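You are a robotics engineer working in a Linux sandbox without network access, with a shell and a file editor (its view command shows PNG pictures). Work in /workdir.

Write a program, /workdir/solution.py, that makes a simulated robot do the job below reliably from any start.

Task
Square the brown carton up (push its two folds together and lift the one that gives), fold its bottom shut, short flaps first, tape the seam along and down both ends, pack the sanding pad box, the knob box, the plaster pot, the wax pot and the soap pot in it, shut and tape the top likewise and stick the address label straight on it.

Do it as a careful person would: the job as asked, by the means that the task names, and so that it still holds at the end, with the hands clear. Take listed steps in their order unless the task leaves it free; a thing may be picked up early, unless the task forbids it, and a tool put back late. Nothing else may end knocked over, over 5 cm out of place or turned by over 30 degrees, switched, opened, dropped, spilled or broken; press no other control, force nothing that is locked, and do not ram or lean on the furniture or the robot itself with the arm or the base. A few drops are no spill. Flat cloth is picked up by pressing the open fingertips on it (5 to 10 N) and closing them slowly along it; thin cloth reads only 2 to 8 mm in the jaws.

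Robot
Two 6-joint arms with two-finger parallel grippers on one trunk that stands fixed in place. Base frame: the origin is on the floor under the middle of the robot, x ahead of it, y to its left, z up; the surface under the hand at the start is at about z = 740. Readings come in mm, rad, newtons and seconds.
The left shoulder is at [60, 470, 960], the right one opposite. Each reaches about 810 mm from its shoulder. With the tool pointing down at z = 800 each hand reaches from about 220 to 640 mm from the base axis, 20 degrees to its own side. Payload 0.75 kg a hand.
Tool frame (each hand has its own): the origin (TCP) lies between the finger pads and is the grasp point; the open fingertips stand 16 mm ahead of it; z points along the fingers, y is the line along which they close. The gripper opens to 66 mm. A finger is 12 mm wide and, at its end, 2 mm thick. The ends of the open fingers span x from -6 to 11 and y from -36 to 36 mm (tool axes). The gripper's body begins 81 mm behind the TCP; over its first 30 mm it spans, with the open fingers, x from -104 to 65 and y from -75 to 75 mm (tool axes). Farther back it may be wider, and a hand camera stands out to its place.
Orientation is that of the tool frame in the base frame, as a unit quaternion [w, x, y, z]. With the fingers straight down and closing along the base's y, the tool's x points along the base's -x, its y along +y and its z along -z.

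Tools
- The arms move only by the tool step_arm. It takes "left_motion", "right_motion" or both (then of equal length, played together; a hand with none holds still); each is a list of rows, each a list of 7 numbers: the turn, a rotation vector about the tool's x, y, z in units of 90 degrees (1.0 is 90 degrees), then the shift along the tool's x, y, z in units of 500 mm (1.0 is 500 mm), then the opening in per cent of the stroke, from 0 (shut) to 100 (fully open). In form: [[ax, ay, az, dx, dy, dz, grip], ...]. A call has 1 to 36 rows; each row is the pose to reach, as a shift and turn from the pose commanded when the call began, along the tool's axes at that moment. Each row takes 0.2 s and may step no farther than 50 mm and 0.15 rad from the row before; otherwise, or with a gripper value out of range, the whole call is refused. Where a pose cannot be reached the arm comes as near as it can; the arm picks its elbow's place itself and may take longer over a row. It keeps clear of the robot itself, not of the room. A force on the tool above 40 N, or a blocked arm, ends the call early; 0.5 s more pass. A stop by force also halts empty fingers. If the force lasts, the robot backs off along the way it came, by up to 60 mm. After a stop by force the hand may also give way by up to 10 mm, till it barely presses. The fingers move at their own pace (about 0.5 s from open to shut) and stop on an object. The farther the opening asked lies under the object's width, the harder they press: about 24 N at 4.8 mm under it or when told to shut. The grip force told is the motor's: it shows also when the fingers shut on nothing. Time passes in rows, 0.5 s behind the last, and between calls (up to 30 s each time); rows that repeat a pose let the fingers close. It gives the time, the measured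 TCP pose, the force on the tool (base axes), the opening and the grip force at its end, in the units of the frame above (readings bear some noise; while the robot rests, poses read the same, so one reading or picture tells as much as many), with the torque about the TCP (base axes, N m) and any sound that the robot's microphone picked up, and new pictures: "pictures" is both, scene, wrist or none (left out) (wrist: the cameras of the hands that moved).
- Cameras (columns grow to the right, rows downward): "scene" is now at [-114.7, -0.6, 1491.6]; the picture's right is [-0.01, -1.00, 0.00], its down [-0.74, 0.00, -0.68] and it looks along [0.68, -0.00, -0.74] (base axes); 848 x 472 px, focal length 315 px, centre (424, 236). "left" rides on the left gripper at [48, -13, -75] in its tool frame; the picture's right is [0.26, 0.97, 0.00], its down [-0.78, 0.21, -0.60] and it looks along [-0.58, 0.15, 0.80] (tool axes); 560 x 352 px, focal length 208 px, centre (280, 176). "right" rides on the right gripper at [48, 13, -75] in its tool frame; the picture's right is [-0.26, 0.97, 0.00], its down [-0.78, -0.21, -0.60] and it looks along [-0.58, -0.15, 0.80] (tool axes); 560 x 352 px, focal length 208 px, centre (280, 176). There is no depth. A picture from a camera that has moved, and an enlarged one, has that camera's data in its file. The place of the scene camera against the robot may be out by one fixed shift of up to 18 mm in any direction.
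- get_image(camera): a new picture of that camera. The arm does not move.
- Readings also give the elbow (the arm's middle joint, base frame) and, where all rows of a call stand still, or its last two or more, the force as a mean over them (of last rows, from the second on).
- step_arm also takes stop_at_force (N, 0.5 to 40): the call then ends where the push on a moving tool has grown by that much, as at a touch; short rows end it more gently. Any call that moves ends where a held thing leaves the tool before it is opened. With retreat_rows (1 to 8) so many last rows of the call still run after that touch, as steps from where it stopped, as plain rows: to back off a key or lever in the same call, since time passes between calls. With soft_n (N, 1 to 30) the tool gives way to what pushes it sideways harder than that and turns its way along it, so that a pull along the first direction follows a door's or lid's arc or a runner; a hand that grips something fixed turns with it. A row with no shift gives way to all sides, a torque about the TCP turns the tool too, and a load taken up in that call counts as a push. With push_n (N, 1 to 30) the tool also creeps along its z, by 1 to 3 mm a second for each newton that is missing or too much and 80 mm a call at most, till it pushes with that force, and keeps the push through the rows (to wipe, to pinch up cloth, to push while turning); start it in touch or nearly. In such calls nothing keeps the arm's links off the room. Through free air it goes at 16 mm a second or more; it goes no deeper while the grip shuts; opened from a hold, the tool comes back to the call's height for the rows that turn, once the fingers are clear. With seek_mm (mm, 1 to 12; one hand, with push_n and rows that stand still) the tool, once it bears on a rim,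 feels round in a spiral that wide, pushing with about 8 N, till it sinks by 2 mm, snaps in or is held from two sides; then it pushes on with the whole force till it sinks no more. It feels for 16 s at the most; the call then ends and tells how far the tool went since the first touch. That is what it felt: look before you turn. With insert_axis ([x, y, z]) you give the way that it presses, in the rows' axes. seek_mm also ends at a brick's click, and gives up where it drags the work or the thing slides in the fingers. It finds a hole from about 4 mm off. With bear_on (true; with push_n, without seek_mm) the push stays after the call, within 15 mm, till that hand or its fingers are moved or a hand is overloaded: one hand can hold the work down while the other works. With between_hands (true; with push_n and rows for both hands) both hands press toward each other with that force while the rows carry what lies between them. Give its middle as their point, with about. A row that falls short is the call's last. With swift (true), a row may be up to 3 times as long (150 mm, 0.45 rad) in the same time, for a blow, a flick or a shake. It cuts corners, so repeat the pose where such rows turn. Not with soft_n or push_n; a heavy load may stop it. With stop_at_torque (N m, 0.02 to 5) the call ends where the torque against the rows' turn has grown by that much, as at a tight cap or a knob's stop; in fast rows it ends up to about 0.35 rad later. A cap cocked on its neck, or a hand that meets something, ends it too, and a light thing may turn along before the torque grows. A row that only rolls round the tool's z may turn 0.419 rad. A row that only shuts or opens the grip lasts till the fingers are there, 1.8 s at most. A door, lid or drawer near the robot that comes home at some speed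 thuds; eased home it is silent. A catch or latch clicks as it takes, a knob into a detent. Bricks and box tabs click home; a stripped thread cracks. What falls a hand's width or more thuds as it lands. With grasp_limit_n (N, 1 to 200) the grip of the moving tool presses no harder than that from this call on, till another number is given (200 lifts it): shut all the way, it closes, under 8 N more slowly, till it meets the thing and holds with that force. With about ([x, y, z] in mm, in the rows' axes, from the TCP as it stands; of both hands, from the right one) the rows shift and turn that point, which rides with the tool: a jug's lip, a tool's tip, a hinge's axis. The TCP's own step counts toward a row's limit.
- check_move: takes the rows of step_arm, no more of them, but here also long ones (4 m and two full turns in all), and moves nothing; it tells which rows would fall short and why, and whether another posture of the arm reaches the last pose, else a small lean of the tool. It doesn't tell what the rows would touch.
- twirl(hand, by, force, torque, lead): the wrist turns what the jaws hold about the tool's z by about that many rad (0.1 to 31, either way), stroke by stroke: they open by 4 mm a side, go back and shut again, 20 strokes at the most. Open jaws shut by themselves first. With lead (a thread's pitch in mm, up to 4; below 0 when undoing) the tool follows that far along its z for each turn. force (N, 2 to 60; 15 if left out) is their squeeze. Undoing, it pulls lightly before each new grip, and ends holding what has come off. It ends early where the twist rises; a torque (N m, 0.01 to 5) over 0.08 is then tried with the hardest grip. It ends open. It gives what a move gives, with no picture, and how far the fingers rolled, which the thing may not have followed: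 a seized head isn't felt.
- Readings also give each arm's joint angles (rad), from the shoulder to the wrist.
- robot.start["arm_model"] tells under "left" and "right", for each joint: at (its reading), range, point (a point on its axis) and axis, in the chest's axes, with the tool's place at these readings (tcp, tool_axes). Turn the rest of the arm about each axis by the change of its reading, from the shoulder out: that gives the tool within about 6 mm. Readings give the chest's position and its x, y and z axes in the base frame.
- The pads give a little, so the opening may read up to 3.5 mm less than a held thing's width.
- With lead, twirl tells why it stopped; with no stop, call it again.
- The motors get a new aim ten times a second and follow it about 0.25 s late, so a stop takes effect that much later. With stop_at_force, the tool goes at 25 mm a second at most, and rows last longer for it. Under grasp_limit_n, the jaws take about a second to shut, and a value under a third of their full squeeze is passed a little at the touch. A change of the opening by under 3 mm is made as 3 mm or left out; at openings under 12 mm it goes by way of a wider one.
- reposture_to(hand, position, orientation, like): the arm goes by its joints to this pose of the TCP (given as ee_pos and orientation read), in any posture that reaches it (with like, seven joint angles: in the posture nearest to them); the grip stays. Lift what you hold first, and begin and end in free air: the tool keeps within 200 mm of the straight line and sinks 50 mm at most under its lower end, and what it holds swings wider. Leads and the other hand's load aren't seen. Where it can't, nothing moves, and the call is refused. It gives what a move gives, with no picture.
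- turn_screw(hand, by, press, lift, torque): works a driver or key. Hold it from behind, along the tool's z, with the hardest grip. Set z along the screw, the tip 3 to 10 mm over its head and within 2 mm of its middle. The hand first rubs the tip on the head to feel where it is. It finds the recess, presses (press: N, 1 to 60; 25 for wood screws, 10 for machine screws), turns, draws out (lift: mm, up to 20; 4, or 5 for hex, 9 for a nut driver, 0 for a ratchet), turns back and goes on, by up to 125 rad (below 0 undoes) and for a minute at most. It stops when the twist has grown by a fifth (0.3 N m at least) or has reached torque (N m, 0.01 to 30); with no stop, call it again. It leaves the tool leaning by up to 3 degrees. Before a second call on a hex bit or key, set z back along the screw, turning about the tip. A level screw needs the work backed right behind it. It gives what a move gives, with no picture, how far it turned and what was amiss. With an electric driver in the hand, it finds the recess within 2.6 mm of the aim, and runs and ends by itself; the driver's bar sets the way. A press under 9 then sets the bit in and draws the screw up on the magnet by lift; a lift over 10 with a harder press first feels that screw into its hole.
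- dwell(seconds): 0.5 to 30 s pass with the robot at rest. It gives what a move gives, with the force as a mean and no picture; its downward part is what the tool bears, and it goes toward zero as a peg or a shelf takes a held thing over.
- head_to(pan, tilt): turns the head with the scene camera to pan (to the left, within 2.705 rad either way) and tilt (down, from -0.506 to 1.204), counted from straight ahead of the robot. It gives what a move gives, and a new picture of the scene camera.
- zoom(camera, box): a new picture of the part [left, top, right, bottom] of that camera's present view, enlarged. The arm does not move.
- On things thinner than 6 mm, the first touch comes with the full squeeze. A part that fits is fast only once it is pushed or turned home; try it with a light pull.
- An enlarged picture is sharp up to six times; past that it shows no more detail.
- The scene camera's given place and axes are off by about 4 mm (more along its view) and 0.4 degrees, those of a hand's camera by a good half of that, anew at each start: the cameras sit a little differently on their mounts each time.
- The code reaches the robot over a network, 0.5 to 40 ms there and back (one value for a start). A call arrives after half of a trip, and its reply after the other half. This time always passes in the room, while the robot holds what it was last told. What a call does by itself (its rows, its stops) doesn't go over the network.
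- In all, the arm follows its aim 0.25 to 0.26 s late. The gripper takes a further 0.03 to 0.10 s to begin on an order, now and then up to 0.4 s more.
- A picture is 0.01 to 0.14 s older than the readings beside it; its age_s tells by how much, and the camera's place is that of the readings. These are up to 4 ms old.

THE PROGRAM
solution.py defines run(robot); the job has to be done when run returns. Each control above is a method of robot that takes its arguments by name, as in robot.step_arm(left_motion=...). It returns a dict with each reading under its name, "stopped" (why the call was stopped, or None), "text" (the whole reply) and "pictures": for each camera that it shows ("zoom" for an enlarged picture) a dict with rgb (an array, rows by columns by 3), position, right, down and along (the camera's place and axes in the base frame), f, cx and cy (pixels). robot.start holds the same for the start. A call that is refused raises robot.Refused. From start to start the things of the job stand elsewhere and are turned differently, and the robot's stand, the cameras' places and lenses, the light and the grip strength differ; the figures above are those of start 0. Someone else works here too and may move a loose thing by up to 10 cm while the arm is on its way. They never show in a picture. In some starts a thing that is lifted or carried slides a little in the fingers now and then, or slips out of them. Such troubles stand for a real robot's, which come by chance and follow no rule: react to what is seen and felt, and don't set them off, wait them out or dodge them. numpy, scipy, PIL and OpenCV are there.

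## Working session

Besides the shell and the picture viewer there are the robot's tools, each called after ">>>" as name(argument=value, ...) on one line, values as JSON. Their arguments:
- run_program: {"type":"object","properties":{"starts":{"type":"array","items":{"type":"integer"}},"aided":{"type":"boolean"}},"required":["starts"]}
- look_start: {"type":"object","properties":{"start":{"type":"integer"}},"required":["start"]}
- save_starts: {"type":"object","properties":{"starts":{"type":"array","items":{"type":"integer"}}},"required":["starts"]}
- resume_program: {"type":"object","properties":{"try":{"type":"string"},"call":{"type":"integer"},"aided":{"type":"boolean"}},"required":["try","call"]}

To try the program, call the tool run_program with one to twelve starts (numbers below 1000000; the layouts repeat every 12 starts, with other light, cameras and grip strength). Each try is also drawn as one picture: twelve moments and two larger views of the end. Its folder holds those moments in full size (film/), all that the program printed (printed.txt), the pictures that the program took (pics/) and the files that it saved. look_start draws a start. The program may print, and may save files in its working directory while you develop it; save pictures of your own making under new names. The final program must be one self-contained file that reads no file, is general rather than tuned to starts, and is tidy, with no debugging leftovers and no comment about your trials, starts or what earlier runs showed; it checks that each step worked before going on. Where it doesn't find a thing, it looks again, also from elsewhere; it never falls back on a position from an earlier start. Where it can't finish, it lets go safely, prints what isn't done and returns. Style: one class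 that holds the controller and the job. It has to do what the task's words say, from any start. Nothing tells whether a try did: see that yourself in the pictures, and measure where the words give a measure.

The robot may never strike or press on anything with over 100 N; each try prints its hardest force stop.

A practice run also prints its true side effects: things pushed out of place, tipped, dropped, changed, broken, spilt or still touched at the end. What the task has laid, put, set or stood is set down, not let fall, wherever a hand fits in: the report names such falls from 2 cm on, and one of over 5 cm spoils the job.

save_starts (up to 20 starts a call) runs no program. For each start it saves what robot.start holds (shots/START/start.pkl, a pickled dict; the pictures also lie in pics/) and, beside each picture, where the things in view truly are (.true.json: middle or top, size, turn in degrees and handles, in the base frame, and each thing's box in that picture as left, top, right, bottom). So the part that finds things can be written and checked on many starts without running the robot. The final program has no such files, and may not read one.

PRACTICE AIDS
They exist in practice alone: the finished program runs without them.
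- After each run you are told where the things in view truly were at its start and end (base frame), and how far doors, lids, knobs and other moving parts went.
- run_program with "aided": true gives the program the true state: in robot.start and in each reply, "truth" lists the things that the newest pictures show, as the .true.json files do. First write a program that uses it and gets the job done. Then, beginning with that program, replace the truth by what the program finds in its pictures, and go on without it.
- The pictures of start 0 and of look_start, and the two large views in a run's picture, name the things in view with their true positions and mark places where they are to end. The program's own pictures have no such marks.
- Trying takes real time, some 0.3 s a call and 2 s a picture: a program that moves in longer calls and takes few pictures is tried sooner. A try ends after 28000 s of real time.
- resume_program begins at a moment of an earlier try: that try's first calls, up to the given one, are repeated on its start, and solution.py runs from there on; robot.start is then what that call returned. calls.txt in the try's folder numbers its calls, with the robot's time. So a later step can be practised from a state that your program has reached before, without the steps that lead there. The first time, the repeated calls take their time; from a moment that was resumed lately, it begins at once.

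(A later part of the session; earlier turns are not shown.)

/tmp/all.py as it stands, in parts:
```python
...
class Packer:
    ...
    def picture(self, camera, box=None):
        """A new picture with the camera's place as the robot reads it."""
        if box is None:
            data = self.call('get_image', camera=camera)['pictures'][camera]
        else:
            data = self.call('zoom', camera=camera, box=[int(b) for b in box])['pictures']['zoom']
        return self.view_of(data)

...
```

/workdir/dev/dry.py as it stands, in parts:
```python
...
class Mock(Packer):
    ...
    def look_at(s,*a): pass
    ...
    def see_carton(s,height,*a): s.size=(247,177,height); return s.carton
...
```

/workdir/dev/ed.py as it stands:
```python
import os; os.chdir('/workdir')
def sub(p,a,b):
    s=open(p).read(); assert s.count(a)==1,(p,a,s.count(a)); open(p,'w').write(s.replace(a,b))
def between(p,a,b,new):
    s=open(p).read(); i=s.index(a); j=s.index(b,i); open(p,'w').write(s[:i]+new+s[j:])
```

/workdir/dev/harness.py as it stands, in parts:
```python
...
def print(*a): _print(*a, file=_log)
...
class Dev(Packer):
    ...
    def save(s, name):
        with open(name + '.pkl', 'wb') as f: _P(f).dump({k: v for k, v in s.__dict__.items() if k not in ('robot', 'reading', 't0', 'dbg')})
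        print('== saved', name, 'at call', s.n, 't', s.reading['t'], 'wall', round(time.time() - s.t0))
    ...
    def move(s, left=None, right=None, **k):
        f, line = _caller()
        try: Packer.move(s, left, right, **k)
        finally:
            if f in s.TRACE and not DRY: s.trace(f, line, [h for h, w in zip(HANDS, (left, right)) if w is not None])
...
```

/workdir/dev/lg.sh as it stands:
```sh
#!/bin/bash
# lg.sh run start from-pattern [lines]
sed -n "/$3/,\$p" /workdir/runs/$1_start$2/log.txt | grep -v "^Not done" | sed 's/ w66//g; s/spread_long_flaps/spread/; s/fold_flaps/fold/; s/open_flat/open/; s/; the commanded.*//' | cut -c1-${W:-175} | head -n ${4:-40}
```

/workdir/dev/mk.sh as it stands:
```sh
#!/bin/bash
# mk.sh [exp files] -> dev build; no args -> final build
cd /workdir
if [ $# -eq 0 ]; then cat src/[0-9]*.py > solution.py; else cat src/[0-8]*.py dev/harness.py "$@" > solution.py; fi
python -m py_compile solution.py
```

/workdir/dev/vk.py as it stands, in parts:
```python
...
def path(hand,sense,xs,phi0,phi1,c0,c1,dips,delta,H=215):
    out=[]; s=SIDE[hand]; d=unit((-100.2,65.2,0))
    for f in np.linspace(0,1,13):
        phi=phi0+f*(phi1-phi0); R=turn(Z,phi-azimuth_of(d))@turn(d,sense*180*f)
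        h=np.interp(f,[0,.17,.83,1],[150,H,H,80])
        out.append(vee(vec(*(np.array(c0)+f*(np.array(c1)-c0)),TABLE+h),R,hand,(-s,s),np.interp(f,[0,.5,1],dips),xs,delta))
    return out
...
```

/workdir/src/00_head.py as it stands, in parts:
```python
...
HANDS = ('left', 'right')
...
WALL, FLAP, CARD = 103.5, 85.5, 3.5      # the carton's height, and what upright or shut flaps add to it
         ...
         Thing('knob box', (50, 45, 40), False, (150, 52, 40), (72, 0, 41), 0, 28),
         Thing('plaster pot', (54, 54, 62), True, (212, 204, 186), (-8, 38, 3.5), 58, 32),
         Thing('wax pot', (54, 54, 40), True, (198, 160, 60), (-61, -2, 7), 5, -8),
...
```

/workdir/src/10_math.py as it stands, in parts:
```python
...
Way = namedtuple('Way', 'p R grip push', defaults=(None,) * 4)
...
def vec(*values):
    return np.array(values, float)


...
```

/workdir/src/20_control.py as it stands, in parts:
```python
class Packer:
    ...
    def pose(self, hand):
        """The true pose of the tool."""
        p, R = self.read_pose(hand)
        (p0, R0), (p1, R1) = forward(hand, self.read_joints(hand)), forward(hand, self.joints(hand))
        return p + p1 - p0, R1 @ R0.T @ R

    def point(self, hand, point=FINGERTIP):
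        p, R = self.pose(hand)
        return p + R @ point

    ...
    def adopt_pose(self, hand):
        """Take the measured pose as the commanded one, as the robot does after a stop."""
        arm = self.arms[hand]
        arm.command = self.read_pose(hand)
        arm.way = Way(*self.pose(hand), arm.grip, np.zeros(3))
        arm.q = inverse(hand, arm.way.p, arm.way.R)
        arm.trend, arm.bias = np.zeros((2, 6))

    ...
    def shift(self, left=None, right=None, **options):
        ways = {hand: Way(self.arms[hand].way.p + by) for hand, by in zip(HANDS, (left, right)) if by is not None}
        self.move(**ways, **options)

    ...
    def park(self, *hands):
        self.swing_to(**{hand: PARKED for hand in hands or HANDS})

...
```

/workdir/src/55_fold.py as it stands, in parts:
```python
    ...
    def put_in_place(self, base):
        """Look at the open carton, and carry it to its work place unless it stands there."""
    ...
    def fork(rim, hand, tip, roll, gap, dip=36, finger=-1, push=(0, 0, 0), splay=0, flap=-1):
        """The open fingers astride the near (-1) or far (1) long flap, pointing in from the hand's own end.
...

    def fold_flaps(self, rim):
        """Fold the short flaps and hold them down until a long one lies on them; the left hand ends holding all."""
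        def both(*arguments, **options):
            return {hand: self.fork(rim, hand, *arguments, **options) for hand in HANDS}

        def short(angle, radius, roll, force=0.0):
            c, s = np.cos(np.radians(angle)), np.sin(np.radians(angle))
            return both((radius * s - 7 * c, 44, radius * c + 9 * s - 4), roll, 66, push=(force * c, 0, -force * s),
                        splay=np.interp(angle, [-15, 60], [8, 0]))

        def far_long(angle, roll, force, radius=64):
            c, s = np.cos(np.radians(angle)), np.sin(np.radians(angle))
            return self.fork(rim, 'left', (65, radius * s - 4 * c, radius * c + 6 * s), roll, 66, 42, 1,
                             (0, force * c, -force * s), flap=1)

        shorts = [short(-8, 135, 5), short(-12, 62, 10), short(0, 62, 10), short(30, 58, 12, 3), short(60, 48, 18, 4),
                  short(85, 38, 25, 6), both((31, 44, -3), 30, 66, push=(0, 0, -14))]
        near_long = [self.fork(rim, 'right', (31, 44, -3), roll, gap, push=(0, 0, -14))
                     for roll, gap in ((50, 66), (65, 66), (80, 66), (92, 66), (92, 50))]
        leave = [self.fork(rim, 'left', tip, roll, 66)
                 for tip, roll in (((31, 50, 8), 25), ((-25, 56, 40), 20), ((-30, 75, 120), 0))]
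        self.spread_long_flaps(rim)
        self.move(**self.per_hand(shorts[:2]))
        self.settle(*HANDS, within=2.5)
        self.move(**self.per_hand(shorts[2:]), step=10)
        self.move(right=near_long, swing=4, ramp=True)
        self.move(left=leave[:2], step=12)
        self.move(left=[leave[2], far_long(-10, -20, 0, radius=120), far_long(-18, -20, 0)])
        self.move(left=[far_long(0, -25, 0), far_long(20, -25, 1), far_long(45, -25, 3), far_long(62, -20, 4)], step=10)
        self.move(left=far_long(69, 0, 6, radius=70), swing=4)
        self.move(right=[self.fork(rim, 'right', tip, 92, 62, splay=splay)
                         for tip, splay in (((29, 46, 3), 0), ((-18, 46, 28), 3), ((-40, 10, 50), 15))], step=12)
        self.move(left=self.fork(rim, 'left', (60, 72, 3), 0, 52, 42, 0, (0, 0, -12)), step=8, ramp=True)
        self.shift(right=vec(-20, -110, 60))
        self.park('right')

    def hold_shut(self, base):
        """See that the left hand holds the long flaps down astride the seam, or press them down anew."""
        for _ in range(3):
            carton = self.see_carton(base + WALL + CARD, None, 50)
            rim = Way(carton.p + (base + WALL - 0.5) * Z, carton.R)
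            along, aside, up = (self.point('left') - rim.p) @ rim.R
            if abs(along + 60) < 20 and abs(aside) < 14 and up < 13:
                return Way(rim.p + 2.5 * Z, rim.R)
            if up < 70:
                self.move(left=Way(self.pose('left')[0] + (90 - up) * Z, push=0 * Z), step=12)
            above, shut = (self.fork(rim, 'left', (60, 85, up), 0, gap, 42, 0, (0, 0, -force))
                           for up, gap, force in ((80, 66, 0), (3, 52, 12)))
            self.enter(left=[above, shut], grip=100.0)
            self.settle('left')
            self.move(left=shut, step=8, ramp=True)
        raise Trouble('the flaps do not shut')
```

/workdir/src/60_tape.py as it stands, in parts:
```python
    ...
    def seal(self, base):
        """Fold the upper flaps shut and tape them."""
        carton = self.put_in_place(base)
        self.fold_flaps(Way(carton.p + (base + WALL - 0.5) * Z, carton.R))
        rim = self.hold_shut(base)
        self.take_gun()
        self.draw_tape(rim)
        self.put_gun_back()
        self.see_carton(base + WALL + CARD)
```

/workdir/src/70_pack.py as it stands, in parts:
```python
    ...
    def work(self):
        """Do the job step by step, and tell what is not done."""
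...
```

View /workdir/tmp/m.jpg

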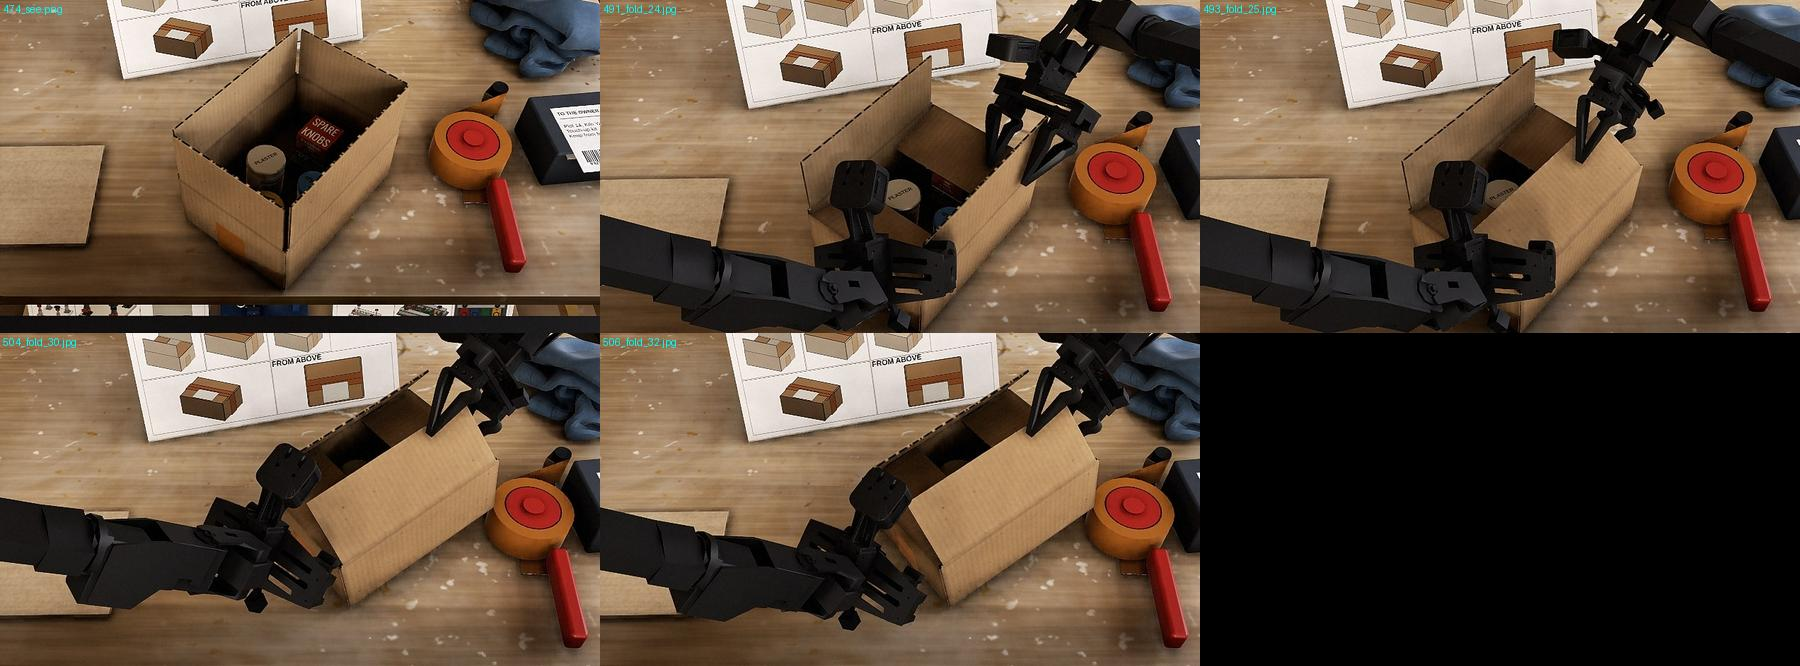

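```bash
cd /workdir/runs/062_start7; python - <<'E'
from PIL import Image
ims=[]
for f,b in (('493_fold_25.jpg',(.5,0,.9,.6)),('502_fold_29.jpg',(.5,0,.9,.6)),('504_fold_30.jpg',(.6,0,1,.6)),('508_fold_33.jpg',(.6,0,1,.6))):
    im=Image.open(f); W,H=im.size; ims.append(im.crop((b[0]*W,b[1]*H,b[2]*W,b[3]*H)).resize((720,600)).point(lambda v:255*(v/255)**.6))
o=Image.new('RGB',(1440,1200))
for i,im in enumerate(ims): o.paste(im,(i%2*720,i//2*600))
o.save('/workdir/tmp/m.jpg'); print(W,H)
E
```

```text
848 472
```

View /workdir/tmp/m.jpg

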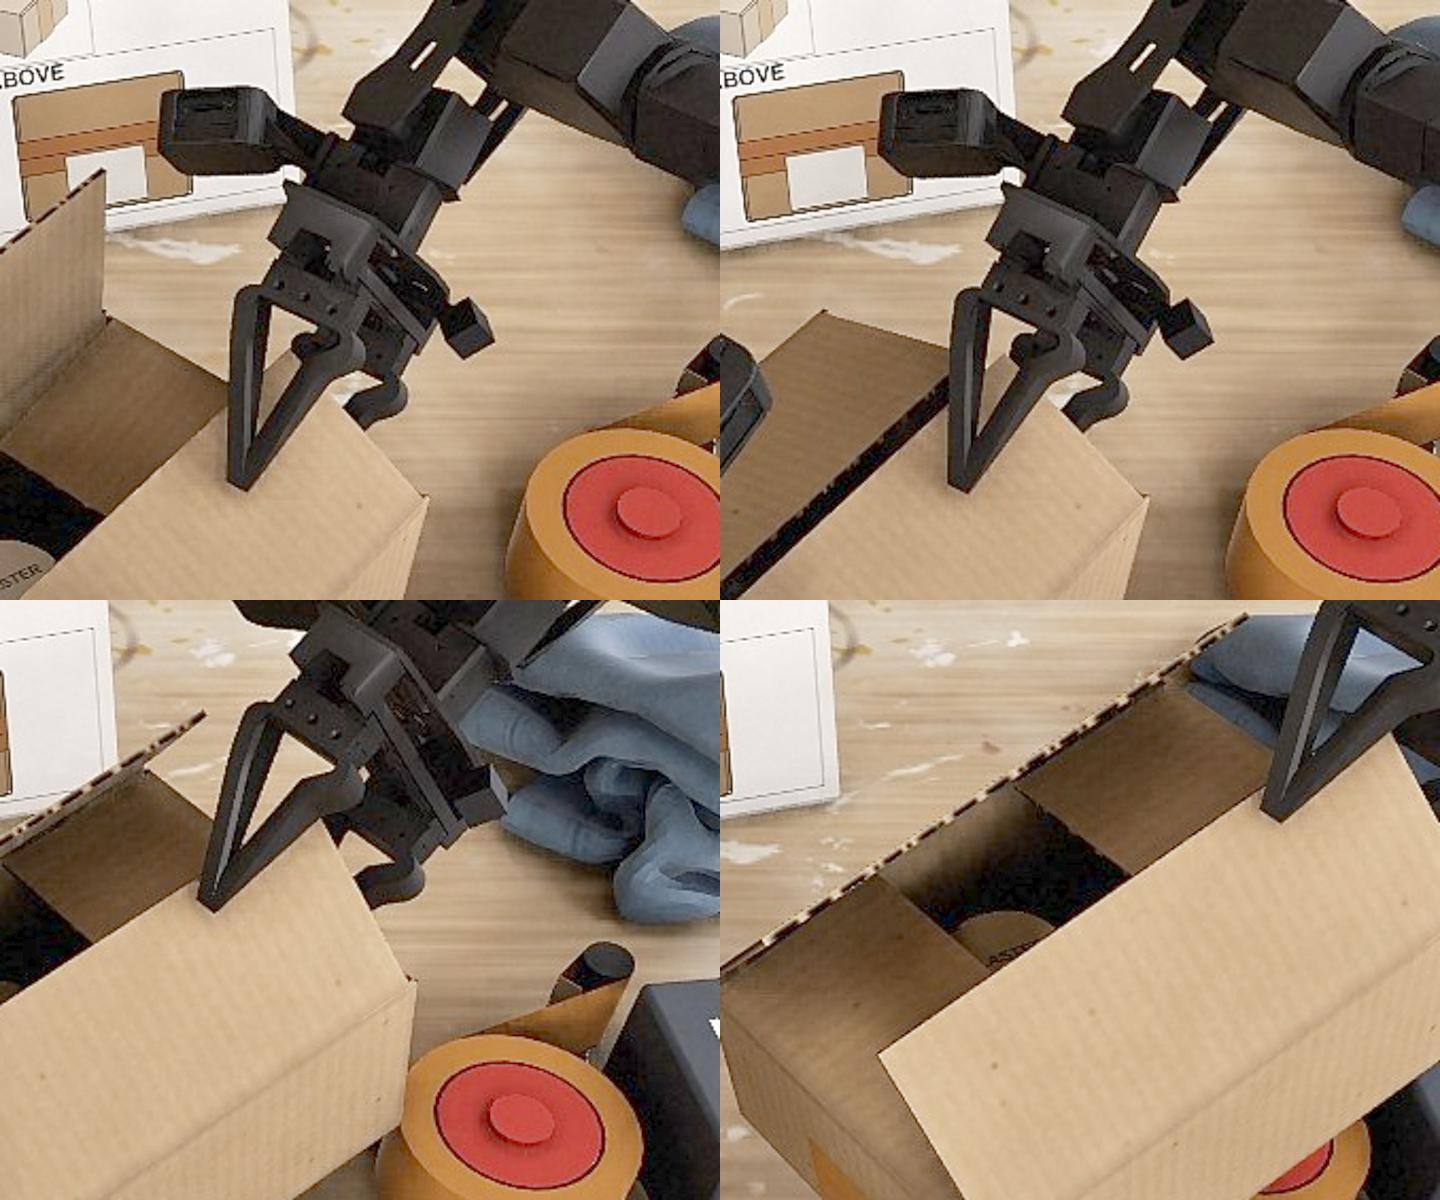

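```bash
cd /workdir && python - <<'E'
import sys; sys.path.insert(0,'dev')
from ed import *
between('src/55_fold.py',"        self.move(left=[far_long(0, -25, 0), far_long(20","    def hold_shut","""        self.move(left=[far_long(0, -25, 0), far_long(20, -25, 1), far_long(45, -20, 3)], step=10)
        rim = self.see_rim(base)
        self.move(left=far_long(50, 0, 4, radius=71), step=8, swing=4)
        p = self.pose('right')[0]
        self.move(right=[Way(p + rim.R @ out, None, 100.0, 0 * Z) for out in ((3, 12, 16), (48, 16, 39), (70, 0, 56))],
                  step=8, ramp=True)
        self.move(left=self.fork(rim, 'left', (60, 82, 3), 0, 52, 42, 0, (0, 0, -12)), step=8, ramp=True)
        self.shift(right=vec(-40, -140, 60))
        self.park('right')

""")
sub('src/55_fold.py',"    def fold_flaps(self, rim):","""    def see_rim(self, base, flaps=CARD):
        \"\"\"The middle between the hinges of the upper flaps.\"\"\"
        carton = self.see_carton(base + WALL + flaps, None, 45)
        return Way(carton.p + (base + WALL - 0.5) * Z, carton.R)

    def fold_flaps(self, base):""")
sub('src/55_fold.py',"        def both(*arguments, **options):","""        rim = self.see_rim(base, FLAP)

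        def both(*arguments, **options):""")
sub('src/55_fold.py',"""            carton = self.see_carton(base + WALL + CARD, None, 50)
            rim = Way(carton.p + (base + WALL - 0.5) * Z, carton.R)
""","""            rim = self.see_rim(base)
""")
sub('src/60_tape.py',"""        carton = self.put_in_place(base)
        self.fold_flaps(Way(carton.p + (base + WALL - 0.5) * Z, carton.R))
""","""        self.put_in_place(base)
        self.fold_flaps(base)
""")
sub('src/00_head.py',"(-8, 38, 3.5)","(-3, 38, 3.5)")
E
python dev/dry.py 0 | grep -E -v "deck"; cat > dev/e2.py <<'E'
def run(robot):
    Dev(robot,load='062_start7/c10',stop=12).work()
E
dev/mk.sh dev/e2.py; sed -i 's/^sed -n "\/\$3\/,\\\$p" \(.*log.txt\) | grep -v "^Not done" | sed \(.*\) | cut/cat \1 | grep -v "^Not done" | sed \2 | sed -E "s\/ (bb|fb|lb|rb)(89|90)\/\/g" | sed -n "\/$3\/,\\$p" | cut/' dev/lg.sh; cat dev/lg.sh
```

```text
0    goal [420.  96.] -87 t 678 calls 251
bottom fold_flaps:1007 right limit5 0:0.06
bottom draw_tape:1110 HANDS 0:13
ad box pack:1183 left soap pot 0:-0
he top fold_flaps:1004 right limit2 0:0.06
he top draw_tape:1102 right leaflet swing 0:14
he top draw_tape:1110 HANDS 0:13
#!/bin/bash
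# lg.sh run start from-pattern [lines]
cat /workdir/runs/$1_start$2/log.txt | grep -v "^Not done" | sed 's/ w66//g; s/spread_long_flaps/spread/; s/fold_flaps/fold/; s/open_flat/open/; s/; the commanded.*//' | sed -E "s/ (bb|fb|lb|rb)(89|90)//g" | sed -n "/$3/,\$p" | cut -c1-${W:-175} | head -n ${4:-40}
```

>>> resume_program(try="062_start7", call=473, aided=true)

```text
start 7: the program ran to its end; ended at 674 s after 40 calls; force stops 0; side effects: parcel back is still touched; parcel back bottom is still touched; parcel back top is still touched; parcel right top is still touched; picture: runs/063_start7/film.png
truly, at the start (base frame, mm): brown carton middle [471.0, 67.0, 742.0], turned -107.0 degrees; sanding pad box middle [400.0, 382.0, 766.0], turned -179.0 degrees; brown carton inside top [429.0, 80.0, 828.0], turned -107.0 degrees; knob box middle [442.0, 471.0, 769.0], turned -179.0 degrees; plaster pot middle [443.0, 293.0, 780.0], turned -179.0 degrees; wax pot middle [356.0, 470.0, 769.0], turned -179.0 degrees; soap pot middle [356.0, 292.0, 783.0], turned -179.0 degrees; address label middle [448.0, -448.0, 815.0], turned -84.0 degrees; brown carton back bottom flap middle [332.0, -68.0, 752.0], turned to 0.0 degrees (shut 90.0, open 0.0); brown carton back wall middle [421.0, -96.0, 752.0], turned to 178.0 degrees (shut 90.0, open 0.0); brown carton front bottom flap middle [381.0, 94.0, 742.0], turned to 0.0 degrees (shut 90.0, open 0.0); brown carton left bottom flap middle [395.0, 127.0, 749.0], turned to 0.0 degrees (shut 90.0, open 0.0); brown carton left wall middle [481.0, 100.0, 749.0], turned to 2.0 degrees (shut 90.0, open 0.0); brown carton back top flap middle [511.0, -123.0, 752.0], turned to 0.0 degrees (shut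 90.0, open 0.0); goods board middle [400.0, 382.0, 744.0], turned -179.0 degrees; brown carton front top flap middle [561.0, 39.0, 742.0], turned to 0.0 degrees (shut 90.0, open 0.0)
truly, at the end (base frame, mm): brown carton middle [321.0, -639.0, 918.0], turned -127.0 degrees; sanding pad box middle [242.0, -634.0, 910.0], turned -124.0 degrees; plaster pot middle [326.0, -586.0, 835.0], turned -142.0 degrees; wax pot middle [276.0, -566.0, 824.0], turned 103.0 degrees; soap pot middle [228.0, -547.0, 831.0], turned -15.0 degrees; address label middle [448.0, -448.0, 815.0], turned -84.0 degrees; brown carton right top flap middle [232.0, -603.0, 1002.0], turned to 89.4 degrees (shut 90.0, open 0.0); brown carton back top flap middle [227.0, -513.0, 958.0], turned to 48.3 degrees (shut 90.0, open 0.0); brown carton right wall middle [200.0, -658.0, 1005.0], turned to 89.2 degrees (shut 90.0, open 0.0); brown carton back wall middle [172.0, -551.0, 905.0], turned to 90.8 degrees (shut 90.0, open 0.0); brown carton front top flap middle [337.0, -568.0, 973.0], turned to 24.8 degrees (shut 90.0, open 0.0); brown carton left top flap middle [294.0, -521.0, 882.0], turned to 86.5 degrees (shut 90.0, open 0.0); red tape gun middle [416.0, -312.0, 769.0], turned -7.0 degrees; label feeder middle [473.0, -445.0, 777.0], turned -84.0 degrees; goods board middle [400.0, 382.0, 744.0], turned -179.0 degrees; carton leaflet middle [777.0, 62.0, 873.0], turned -76.0 degrees
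truly, parts that move: brown carton back bottom flap turns from 90 (shut) to 0 (open) degrees: 0 at the start, 0 to 90 on the way, 90 at the end; brown carton back wall turns from 90 (shut) to 0 (open) degrees: 178 at the start, 90.8 to 178 on the way, 90.8 at the end; brown carton front bottom flap turns from 90 (shut) to 0 (open) degrees: 0 at the start, 0 to 90 on the way, 90 at the end; brown carton left bottom flap turns from 90 (shut) to 0 (open) degrees: 0 at the start, 0 to 89.8 on the way, 89.7 at the end; brown carton left wall turns from 90 (shut) to 0 (open) degrees: 2 at the start, 2 to 89.2 on the way, 89.2 at the end; brown carton back top flap turns from 90 (shut) to 0 (open) degrees: 0 at the start, -10.2 to 65.1 on the way, 48.3 at the end; brown carton front top flap turns from 90 (shut) to 0 (open) degrees: 0 at the start, -6.4 to 48.5 on the way, 24.8 at the end; brown carton left top flap turns from 90 (shut) to 0 (open) degrees: -0.1 at the start, -0.7 to 107.1 on the way, 86.5 at the end
```

```bash
cd /workdir && W=170 dev/lg.sh 063 7 'fold:2[67]' 90
```

```text
[491] fold:26 | l(-75,-64,109) e(7,1,-4)1d F(6,-6,13) w65 | r(71,-70,111) e(-6,6,-2)3d F(-12,-2,15) w65 || (452,37,792)-40/90 bt3.0 lt107 lw89 rt102
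[493] fold:27 | r(67,-43,115) e(-8,3,-4)4d F(-12,-5,15) w51 || (452,34,792)-41/90 bt61 ft-1.4 lt107 lw89 rt99
   [495] STOPPED stopped in row 6 (right hand): the held thing left the tool
[496] fold:28 | l(-136,-61,156) e(1,-2,4)1d F(1,-5,-3) || (453,33,792)-41/90 bt65 ft-1.4 lt88 lw89 rt102
[498] fold:29 | l(-44,74,176) e(1,-5,5)1d F(1,-1,3) || (453,33,792)-41/90 bt65 ft-1.4 lt88 lw89 rt102
[500] fold:30 | l(-43,23,162) e(11,6,1)1d F(1,11,6) || (453,33,792)-41/90 bt65 ft37 lt88 lw89 rt102
[502] see carton (400,-35)-40.7 0.38  | true (396,-33)-41.0
[503] fold:32 | l(-50,18,153) e(15,10,-0)2d F(7,5,4) || (452,33,792)-41/90 bt65 ft41 lt88 lw89 rt102
[505] fold:34 | r(132,-34,159) e(-4,5,-10)1d F(10,4,-6) || (506,-14,809)-38/90 bt46 ft48 lt88 lw89 rt88
[507] fold:36 | l(-65,-7,91) e(-6,-0,-14)2d F(1,-0,2) w52 || (508,-15,809)-38/89 bt46 ft25 lt86 lw89 rt88
[509] fold:37 | r(202,-167,219) e(3,-2,-10)1d F(13,2,-7) || (482,-169,857)-39/88 bt44 ft25 lt86 lw89 rt88
[512] see carton None 0.10  | true (268,-409)-126.0
Trying to shut and tape the top: the carton is not seen.
== FAILED shut and tape the top
[512] fail:0 | l(347,3,830) e(-5,1,-15)2d F(-0,0,2) w52 | r(217,-556,1005) e(5,1,7)4d F(8,-4,6) || (321,-639,918)-127/95 bt48 ft25 lt86 rt89
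```

```bash
cd /workdir && grep -n -E "^ *(49[0-9]|50[0-6])" runs/063_start7/calls.txt | cut -c1-120; cat > dev/e3.py <<'E'
def run(robot):
    s=Dev(robot,load='062_start7/c10'); s.n=0
    for h in HANDS: s.adopt_pose(h)
    Image.fromarray(s.picture('right').rgb).save('w_r.png'); Image.fromarray(s.picture('left').rgb).save('w_l.png')
    Image.fromarray(s.look_at(s.point('right'),(120,120,120)).rgb).save('w_s.png')
    print(s.pose('right'), s.point('right',vec(2,33,16)), s.point('right',vec(2,-33,16)))
    for k,v in s.truth.items():
        if 'top flap' in k or 'right wall' in k: print(k,v)
E
dev/mk.sh dev/e3.py
```

```text
490:490 643.7 s step_arm
491:491 646.7 s step_arm
492:492 646.7 s zoom
493:493 651.2 s step_arm
494:494 651.2 s zoom
495:495 653.5 s step_arm
496:496 655.0 s step_arm
497:497 655.0 s zoom
498:498 658.0 s step_arm
499:499 658.0 s zoom
500:500 660.2 s step_arm
501:501 660.2 s zoom
502:502 660.3 s zoom
503:503 662.4 s step_arm
504:504 662.5 s zoom
505:505 666.0 s step_arm
506:506 666.1 s zoom
```

>>> resume_program(try="063_start7", call=506, aided=true)

```text
start 7: the program ran to its end; ended at 666 s after 3 calls; force stops 0; side effects: parcel back top is still touched; parcel right top is still touched; parcel front top is still touched; picture: runs/064_start7/film.png
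truly, at the start (base frame, mm): brown carton middle [471.0, 67.0, 742.0], turned -107.0 degrees; sanding pad box middle [400.0, 382.0, 766.0], turned -179.0 degrees; brown carton inside top [429.0, 80.0, 828.0], turned -107.0 degrees; knob box middle [442.0, 471.0, 769.0], turned -179.0 degrees; plaster pot middle [443.0, 293.0, 780.0], turned -179.0 degrees; wax pot middle [356.0, 470.0, 769.0], turned -179.0 degrees; soap pot middle [356.0, 292.0, 783.0], turned -179.0 degrees; address label middle [448.0, -448.0, 815.0], turned -84.0 degrees; brown carton back bottom flap middle [332.0, -68.0, 752.0], turned to 0.0 degrees (shut 90.0, open 0.0); brown carton back wall middle [421.0, -96.0, 752.0], turned to 178.0 degrees (shut 90.0, open 0.0); brown carton front bottom flap middle [381.0, 94.0, 742.0], turned to 0.0 degrees (shut 90.0, open 0.0); brown carton left bottom flap middle [395.0, 127.0, 749.0], turned to 0.0 degrees (shut 90.0, open 0.0); brown carton left wall middle [481.0, 100.0, 749.0], turned to 2.0 degrees (shut 90.0, open 0.0); brown carton back top flap middle [511.0, -123.0, 752.0], turned to 0.0 degrees (shut 90.0, open 0.0); goods board middle [400.0, 382.0, 744.0], turned -179.0 degrees; brown carton front top flap middle [561.0, 39.0, 742.0], turned to 0.0 degrees (shut 90.0, open 0.0)
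truly, at the end (base frame, mm): brown carton middle [507.0, -15.0, 809.0], turned -38.0 degrees; knob box middle [505.0, -123.0, 828.0], turned -127.0 degrees; plaster pot middle [469.0, -50.0, 792.0], turned -55.0 degrees; address label middle [448.0, -448.0, 815.0], turned -84.0 degrees; brown carton right top flap middle [509.0, -128.0, 869.0], turned to 87.7 degrees (shut 90.0, open 0.0); brown carton back top flap middle [411.0, -120.0, 889.0], turned to 46.4 degrees (shut 90.0, open 0.0); brown carton left top flap middle [387.0, -31.0, 846.0], turned to 87.8 degrees (shut 90.0, open 0.0); brown carton right wall middle [548.0, -158.0, 828.0], turned to 89.2 degrees (shut 90.0, open 0.0); brown carton left wall middle [359.0, -9.0, 791.0], turned to 89.2 degrees (shut 90.0, open 0.0); brown carton front top flap middle [478.0, -32.0, 888.0], turned to 47.9 degrees (shut 90.0, open 0.0); brown carton back wall middle [401.0, -153.0, 810.0], turned to 90.8 degrees (shut 90.0, open 0.0); brown carton right bottom flap middle [520.0, -136.0, 775.0], turned to 89.7 degrees (shut 90.0, open 0.0); brown carton front bottom flap middle [486.0, -53.0, 759.0], turned to 90.0 degrees (shut 90.0, open 0.0); red tape gun middle [423.0, -298.0, 769.0], turned -2.0 degrees; label feeder middle [473.0, -445.0, 777.0], turned -84.0 degrees; carton leaflet middle [777.0, 62.0, 873.0], turned -76.0 degrees
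truly, parts that move: brown carton back bottom flap turns from 90 (shut) to 0 (open) degrees: 0 at the start, 0 to 90 on the way, 90 at the end; brown carton back wall turns from 90 (shut) to 0 (open) degrees: 178 at the start, 90.8 to 178 on the way, 90.8 at the end; brown carton front bottom flap turns from 90 (shut) to 0 (open) degrees: 0 at the start, 0 to 90 on the way, 90 at the end; brown carton left bottom flap turns from 90 (shut) to 0 (open) degrees: 0 at the start, 0 to 89.7 on the way, 89.7 at the end; brown carton left wall turns from 90 (shut) to 0 (open) degrees: 2 at the start, 2 to 89.2 on the way, 89.2 at the end; brown carton back top flap turns from 90 (shut) to 0 (open) degrees: 0 at the start, -10.2 to 65.1 on the way, 46.4 at the end; brown carton front top flap turns from 90 (shut) to 0 (open) degrees: 0 at the start, -6.4 to 48.5 on the way, 47.9 at the end; brown carton left top flap turns from 90 (shut) to 0 (open) degrees: 0.2 at the start, 0.2 to 107.1 on the way, 87.8 at the end
```

```bash
cd /workdir/runs/064_start7 && cut -c1-330 log.txt; python - <<'E'
from PIL import Image
o=Image.new('RGB',(1680,528+472))
for i,f in enumerate(('w_r.png','w_l.png')): o.paste(Image.open(f).resize((840,528)).point(lambda v:255*(v/255)**.6),(i*840,0))
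o.paste(Image.open('w_s.png').resize((848,472)).point(lambda v:255*(v/255)**.6),(0,528)); o.save('/workdir/tmp/m.jpg')
E
```

```text
(array([ 489.6, -154.2,  908.4]), array([[-0.7, -0.4, -0.6],
       [-0.8,  0.4,  0.5],
       [ 0. ,  0.8, -0.6]])) [ 463.8 -134.3  925.4] [ 493.  -160.6  872.4]
brown carton back top flap {'name': 'brown carton back top flap', 'centre': [411.0, -120.0, 889.0], 'handles': [[424.0, -98.0, 913.0]], 'moves': 'turns', 'axis': [-0.78, 0.61, -0.15], 'pivot': [395.0, -148.0, 860.0], 'now': 46.4, 'shut_open': [90.0, 0.0]}
brown carton left top flap {'name': 'brown carton left top flap', 'centre': [387.0, -31.0, 846.0], 'handles': [[414.0, -51.0, 852.0]], 'moves': 'turns', 'axis': [0.61, 0.79, 0.0], 'pivot': [354.0, -5.0, 838.0], 'now': 87.8, 'shut_open': [90.0, 0.0]}
brown carton front top flap {'name': 'brown carton front top flap', 'centre': [478.0, -32.0, 888.0], 'handles': [[459.0, -50.0, 911.0]], 'moves': 'turns', 'axis': [0.78, -0.61, 0.15], 'pivot': [501.0, -10.0, 859.0], 'now': 47.9, 'shut_open': [90.0, 0.0]}
brown carton right top flap {'name': 'brown carton right top flap', 'centre': [509.0, -128.0, 869.0], 'handles': [[482.0, -107.0, 865.0]], 'moves': 'turns', 'axis': [-0.61, -0.79, 0.0], 'pivot': [543.0, -154.0, 874.0], 'now': 87.7, 'shut_open': [90.0, 0.0]}
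brown carton right wall {'name': 'brown carton right wall', 'centre': [548.0, -158.0, 828.0], 'moves': 'turns', 'axis': [0.12, -0.09, -0.99], 'pivot': [599.0, -89.0, 827.0], 'now': 89.2, 'shut_open': [90.0, 0.0]}
```

View /workdir/tmp/m.jpg

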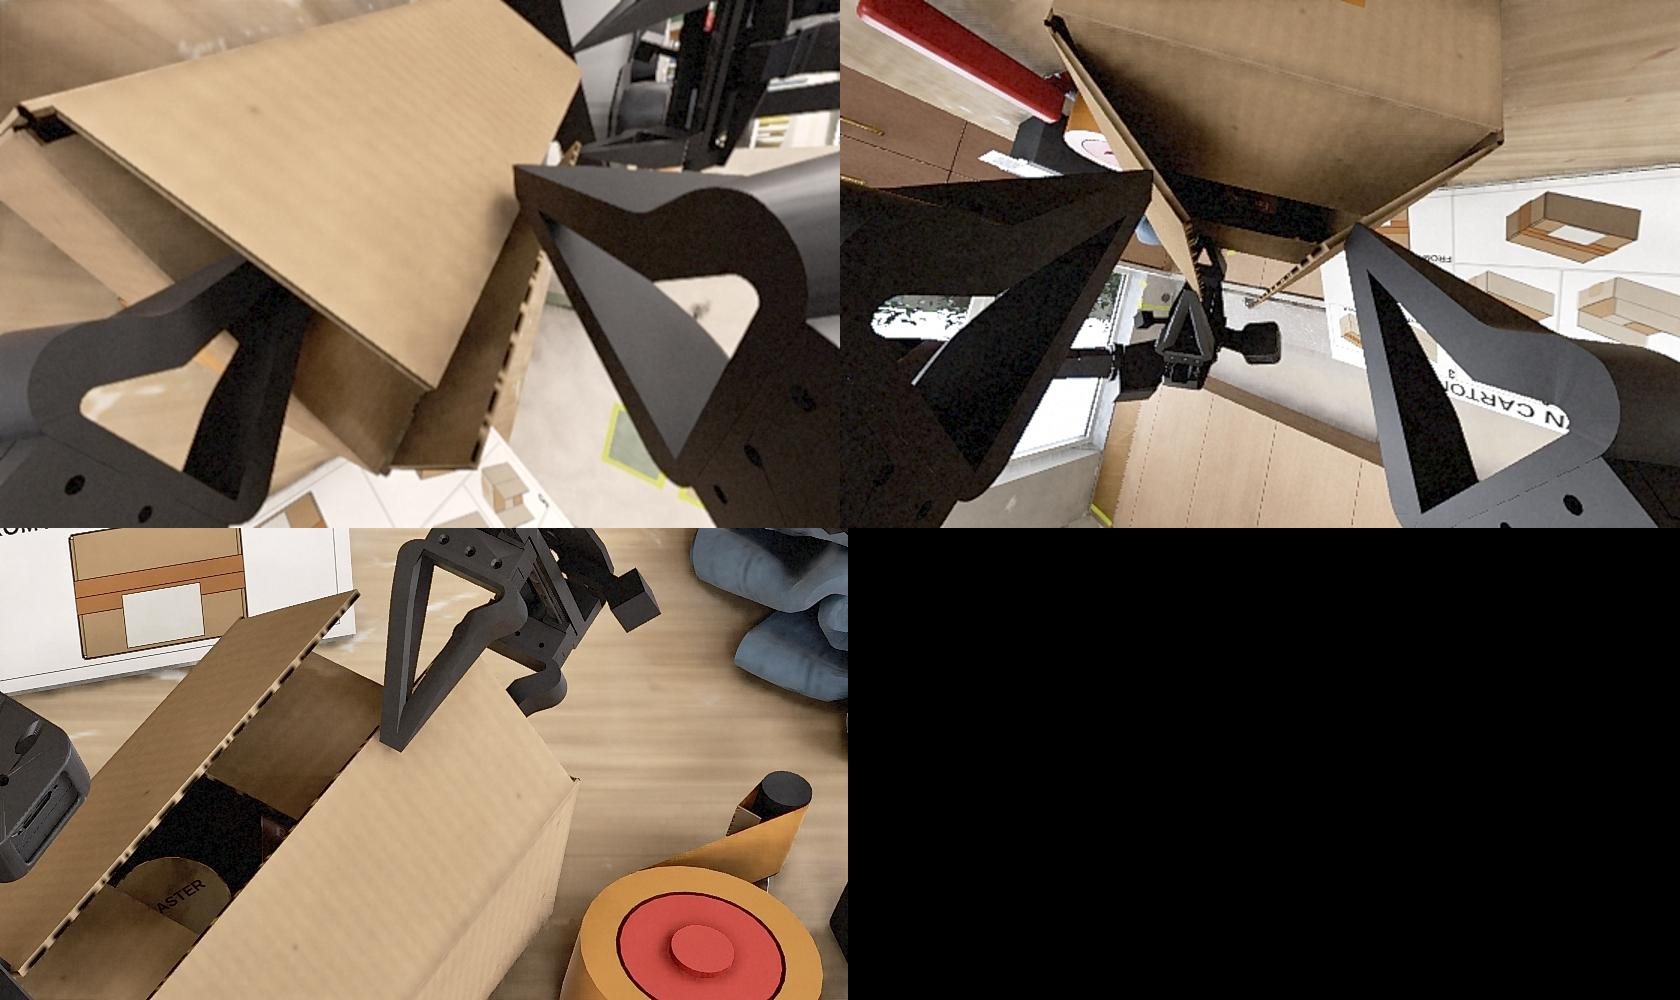

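```bash
cd /workdir && python - <<'E'
import sys; sys.path.insert(0,'dev')
from ed import *
sub('src/55_fold.py',"""        rim = self.see_rim(base, FLAP)

        def both""","""        rim = self.see_rim(base, FLAP)
        # The empty carton is held in place by a firm press; in the full one the short flaps must clear the goods.
        down, press = ((38, 47, -3), 14) if base else ((38, 47, 0), 6)

        def both""")
sub('src/55_fold.py',"(radius * s - 7 * c, 44, radius","(radius * s - 7 * c, 47, radius")
sub('src/55_fold.py',"short(60, 48, 18, 4),\n                  short(85, 38, 25, 6), both((31, 44, -3), 30, 66, push=(0, 0, -14))]","short(60, 50, 18, 4),\n                  short(85, 42, 25, 6), both(down, 30, 66, push=(0, 0, -press))]")
sub('src/55_fold.py',"'right', (31, 44, -3), roll, gap, push=(0, 0, -14))","'right', down, roll, gap, push=(0, 0, -press))")
sub('src/55_fold.py',"((31, 50, 8), 25), ((-25, 56, 40), 20)","((36, 52, 10), 25), ((-25, 56, 42), 20)")
sub('src/55_fold.py',"((3, 12, 16), (48, 16, 39), (70, 0, 56))","((3, 9, 16), (55, 13, 42), (75, 0, 58))")
E
python dev/dry.py 0 | grep -E -v "deck"; dev/mk.sh dev/e2.py
```

```text
0    goal [420.  96.] -87 t 677 calls 251
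bottom draw_tape:1112 HANDS 0:13
ad box pack:1185 left soap pot 0:-0
he top draw_tape:1104 right leaflet swing 0:14
he top draw_tape:1112 HANDS 0:13
```

>>> resume_program(try="062_start7", call=473, aided=true)

```text
start 7: the program ran to its end; ended at 896 s after 174 calls; force stops 0; side effects: none; picture: runs/065_start7/film.png
truly, at the start (base frame, mm): brown carton middle [471.0, 67.0, 742.0], turned -107.0 degrees; sanding pad box middle [400.0, 382.0, 766.0], turned -179.0 degrees; brown carton inside top [429.0, 80.0, 828.0], turned -107.0 degrees; knob box middle [442.0, 471.0, 769.0], turned -179.0 degrees; plaster pot middle [443.0, 293.0, 780.0], turned -179.0 degrees; wax pot middle [356.0, 470.0, 769.0], turned -179.0 degrees; soap pot middle [356.0, 292.0, 783.0], turned -179.0 degrees; address label middle [448.0, -448.0, 815.0], turned -84.0 degrees; brown carton back bottom flap middle [332.0, -68.0, 752.0], turned to 0.0 degrees (shut 90.0, open 0.0); brown carton back wall middle [421.0, -96.0, 752.0], turned to 178.0 degrees (shut 90.0, open 0.0); brown carton front bottom flap middle [381.0, 94.0, 742.0], turned to 0.0 degrees (shut 90.0, open 0.0); brown carton left bottom flap middle [395.0, 127.0, 749.0], turned to 0.0 degrees (shut 90.0, open 0.0); brown carton left wall middle [481.0, 100.0, 749.0], turned to 2.0 degrees (shut 90.0, open 0.0); brown carton back top flap middle [511.0, -123.0, 752.0], turned to 0.0 degrees (shut 90.0, open 0.0); goods board middle [400.0, 382.0, 744.0], turned -179.0 degrees; brown carton front top flap middle [561.0, 39.0, 742.0], turned to 0.0 degrees (shut 90.0, open 0.0)
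truly, at the end (base frame, mm): brown carton middle [440.0, 31.0, 792.0], turned -34.0 degrees; knob box middle [449.0, -78.0, 801.0], turned -122.0 degrees; address label middle [371.0, -71.0, 845.0], turned -120.0 degrees; goods board middle [400.0, 382.0, 744.0], turned -179.0 degrees; label feeder middle [473.0, -445.0, 777.0], turned -84.0 degrees; red tape gun middle [425.0, -299.0, 769.0], turned -3.0 degrees
truly, parts that move: brown carton back bottom flap turns from 90 (shut) to 0 (open) degrees: 0 at the start, 0 to 90 on the way, 90 at the end; brown carton back wall turns from 90 (shut) to 0 (open) degrees: 178 at the start, 90.8 to 178 on the way, 90.9 at the end; brown carton front bottom flap turns from 90 (shut) to 0 (open) degrees: 0 at the start, 0 to 90 on the way, 90 at the end; brown carton left bottom flap turns from 90 (shut) to 0 (open) degrees: 0 at the start, 0 to 89.7 on the way, 89.7 at the end; brown carton left wall turns from 90 (shut) to 0 (open) degrees: 2 at the start, 2 to 89.2 on the way, 89.1 at the end; brown carton back top flap turns from 90 (shut) to 0 (open) degrees: 0 at the start, -10.4 to 90.3 on the way, 90 at the end; brown carton front top flap turns from 90 (shut) to 0 (open) degrees: 0 at the start, -6.4 to 90.3 on the way, 90 at the end; brown carton left top flap turns from 90 (shut) to 0 (open) degrees: 0.2 at the start, 0.2 to 102.4 on the way, 89.7 at the end
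```

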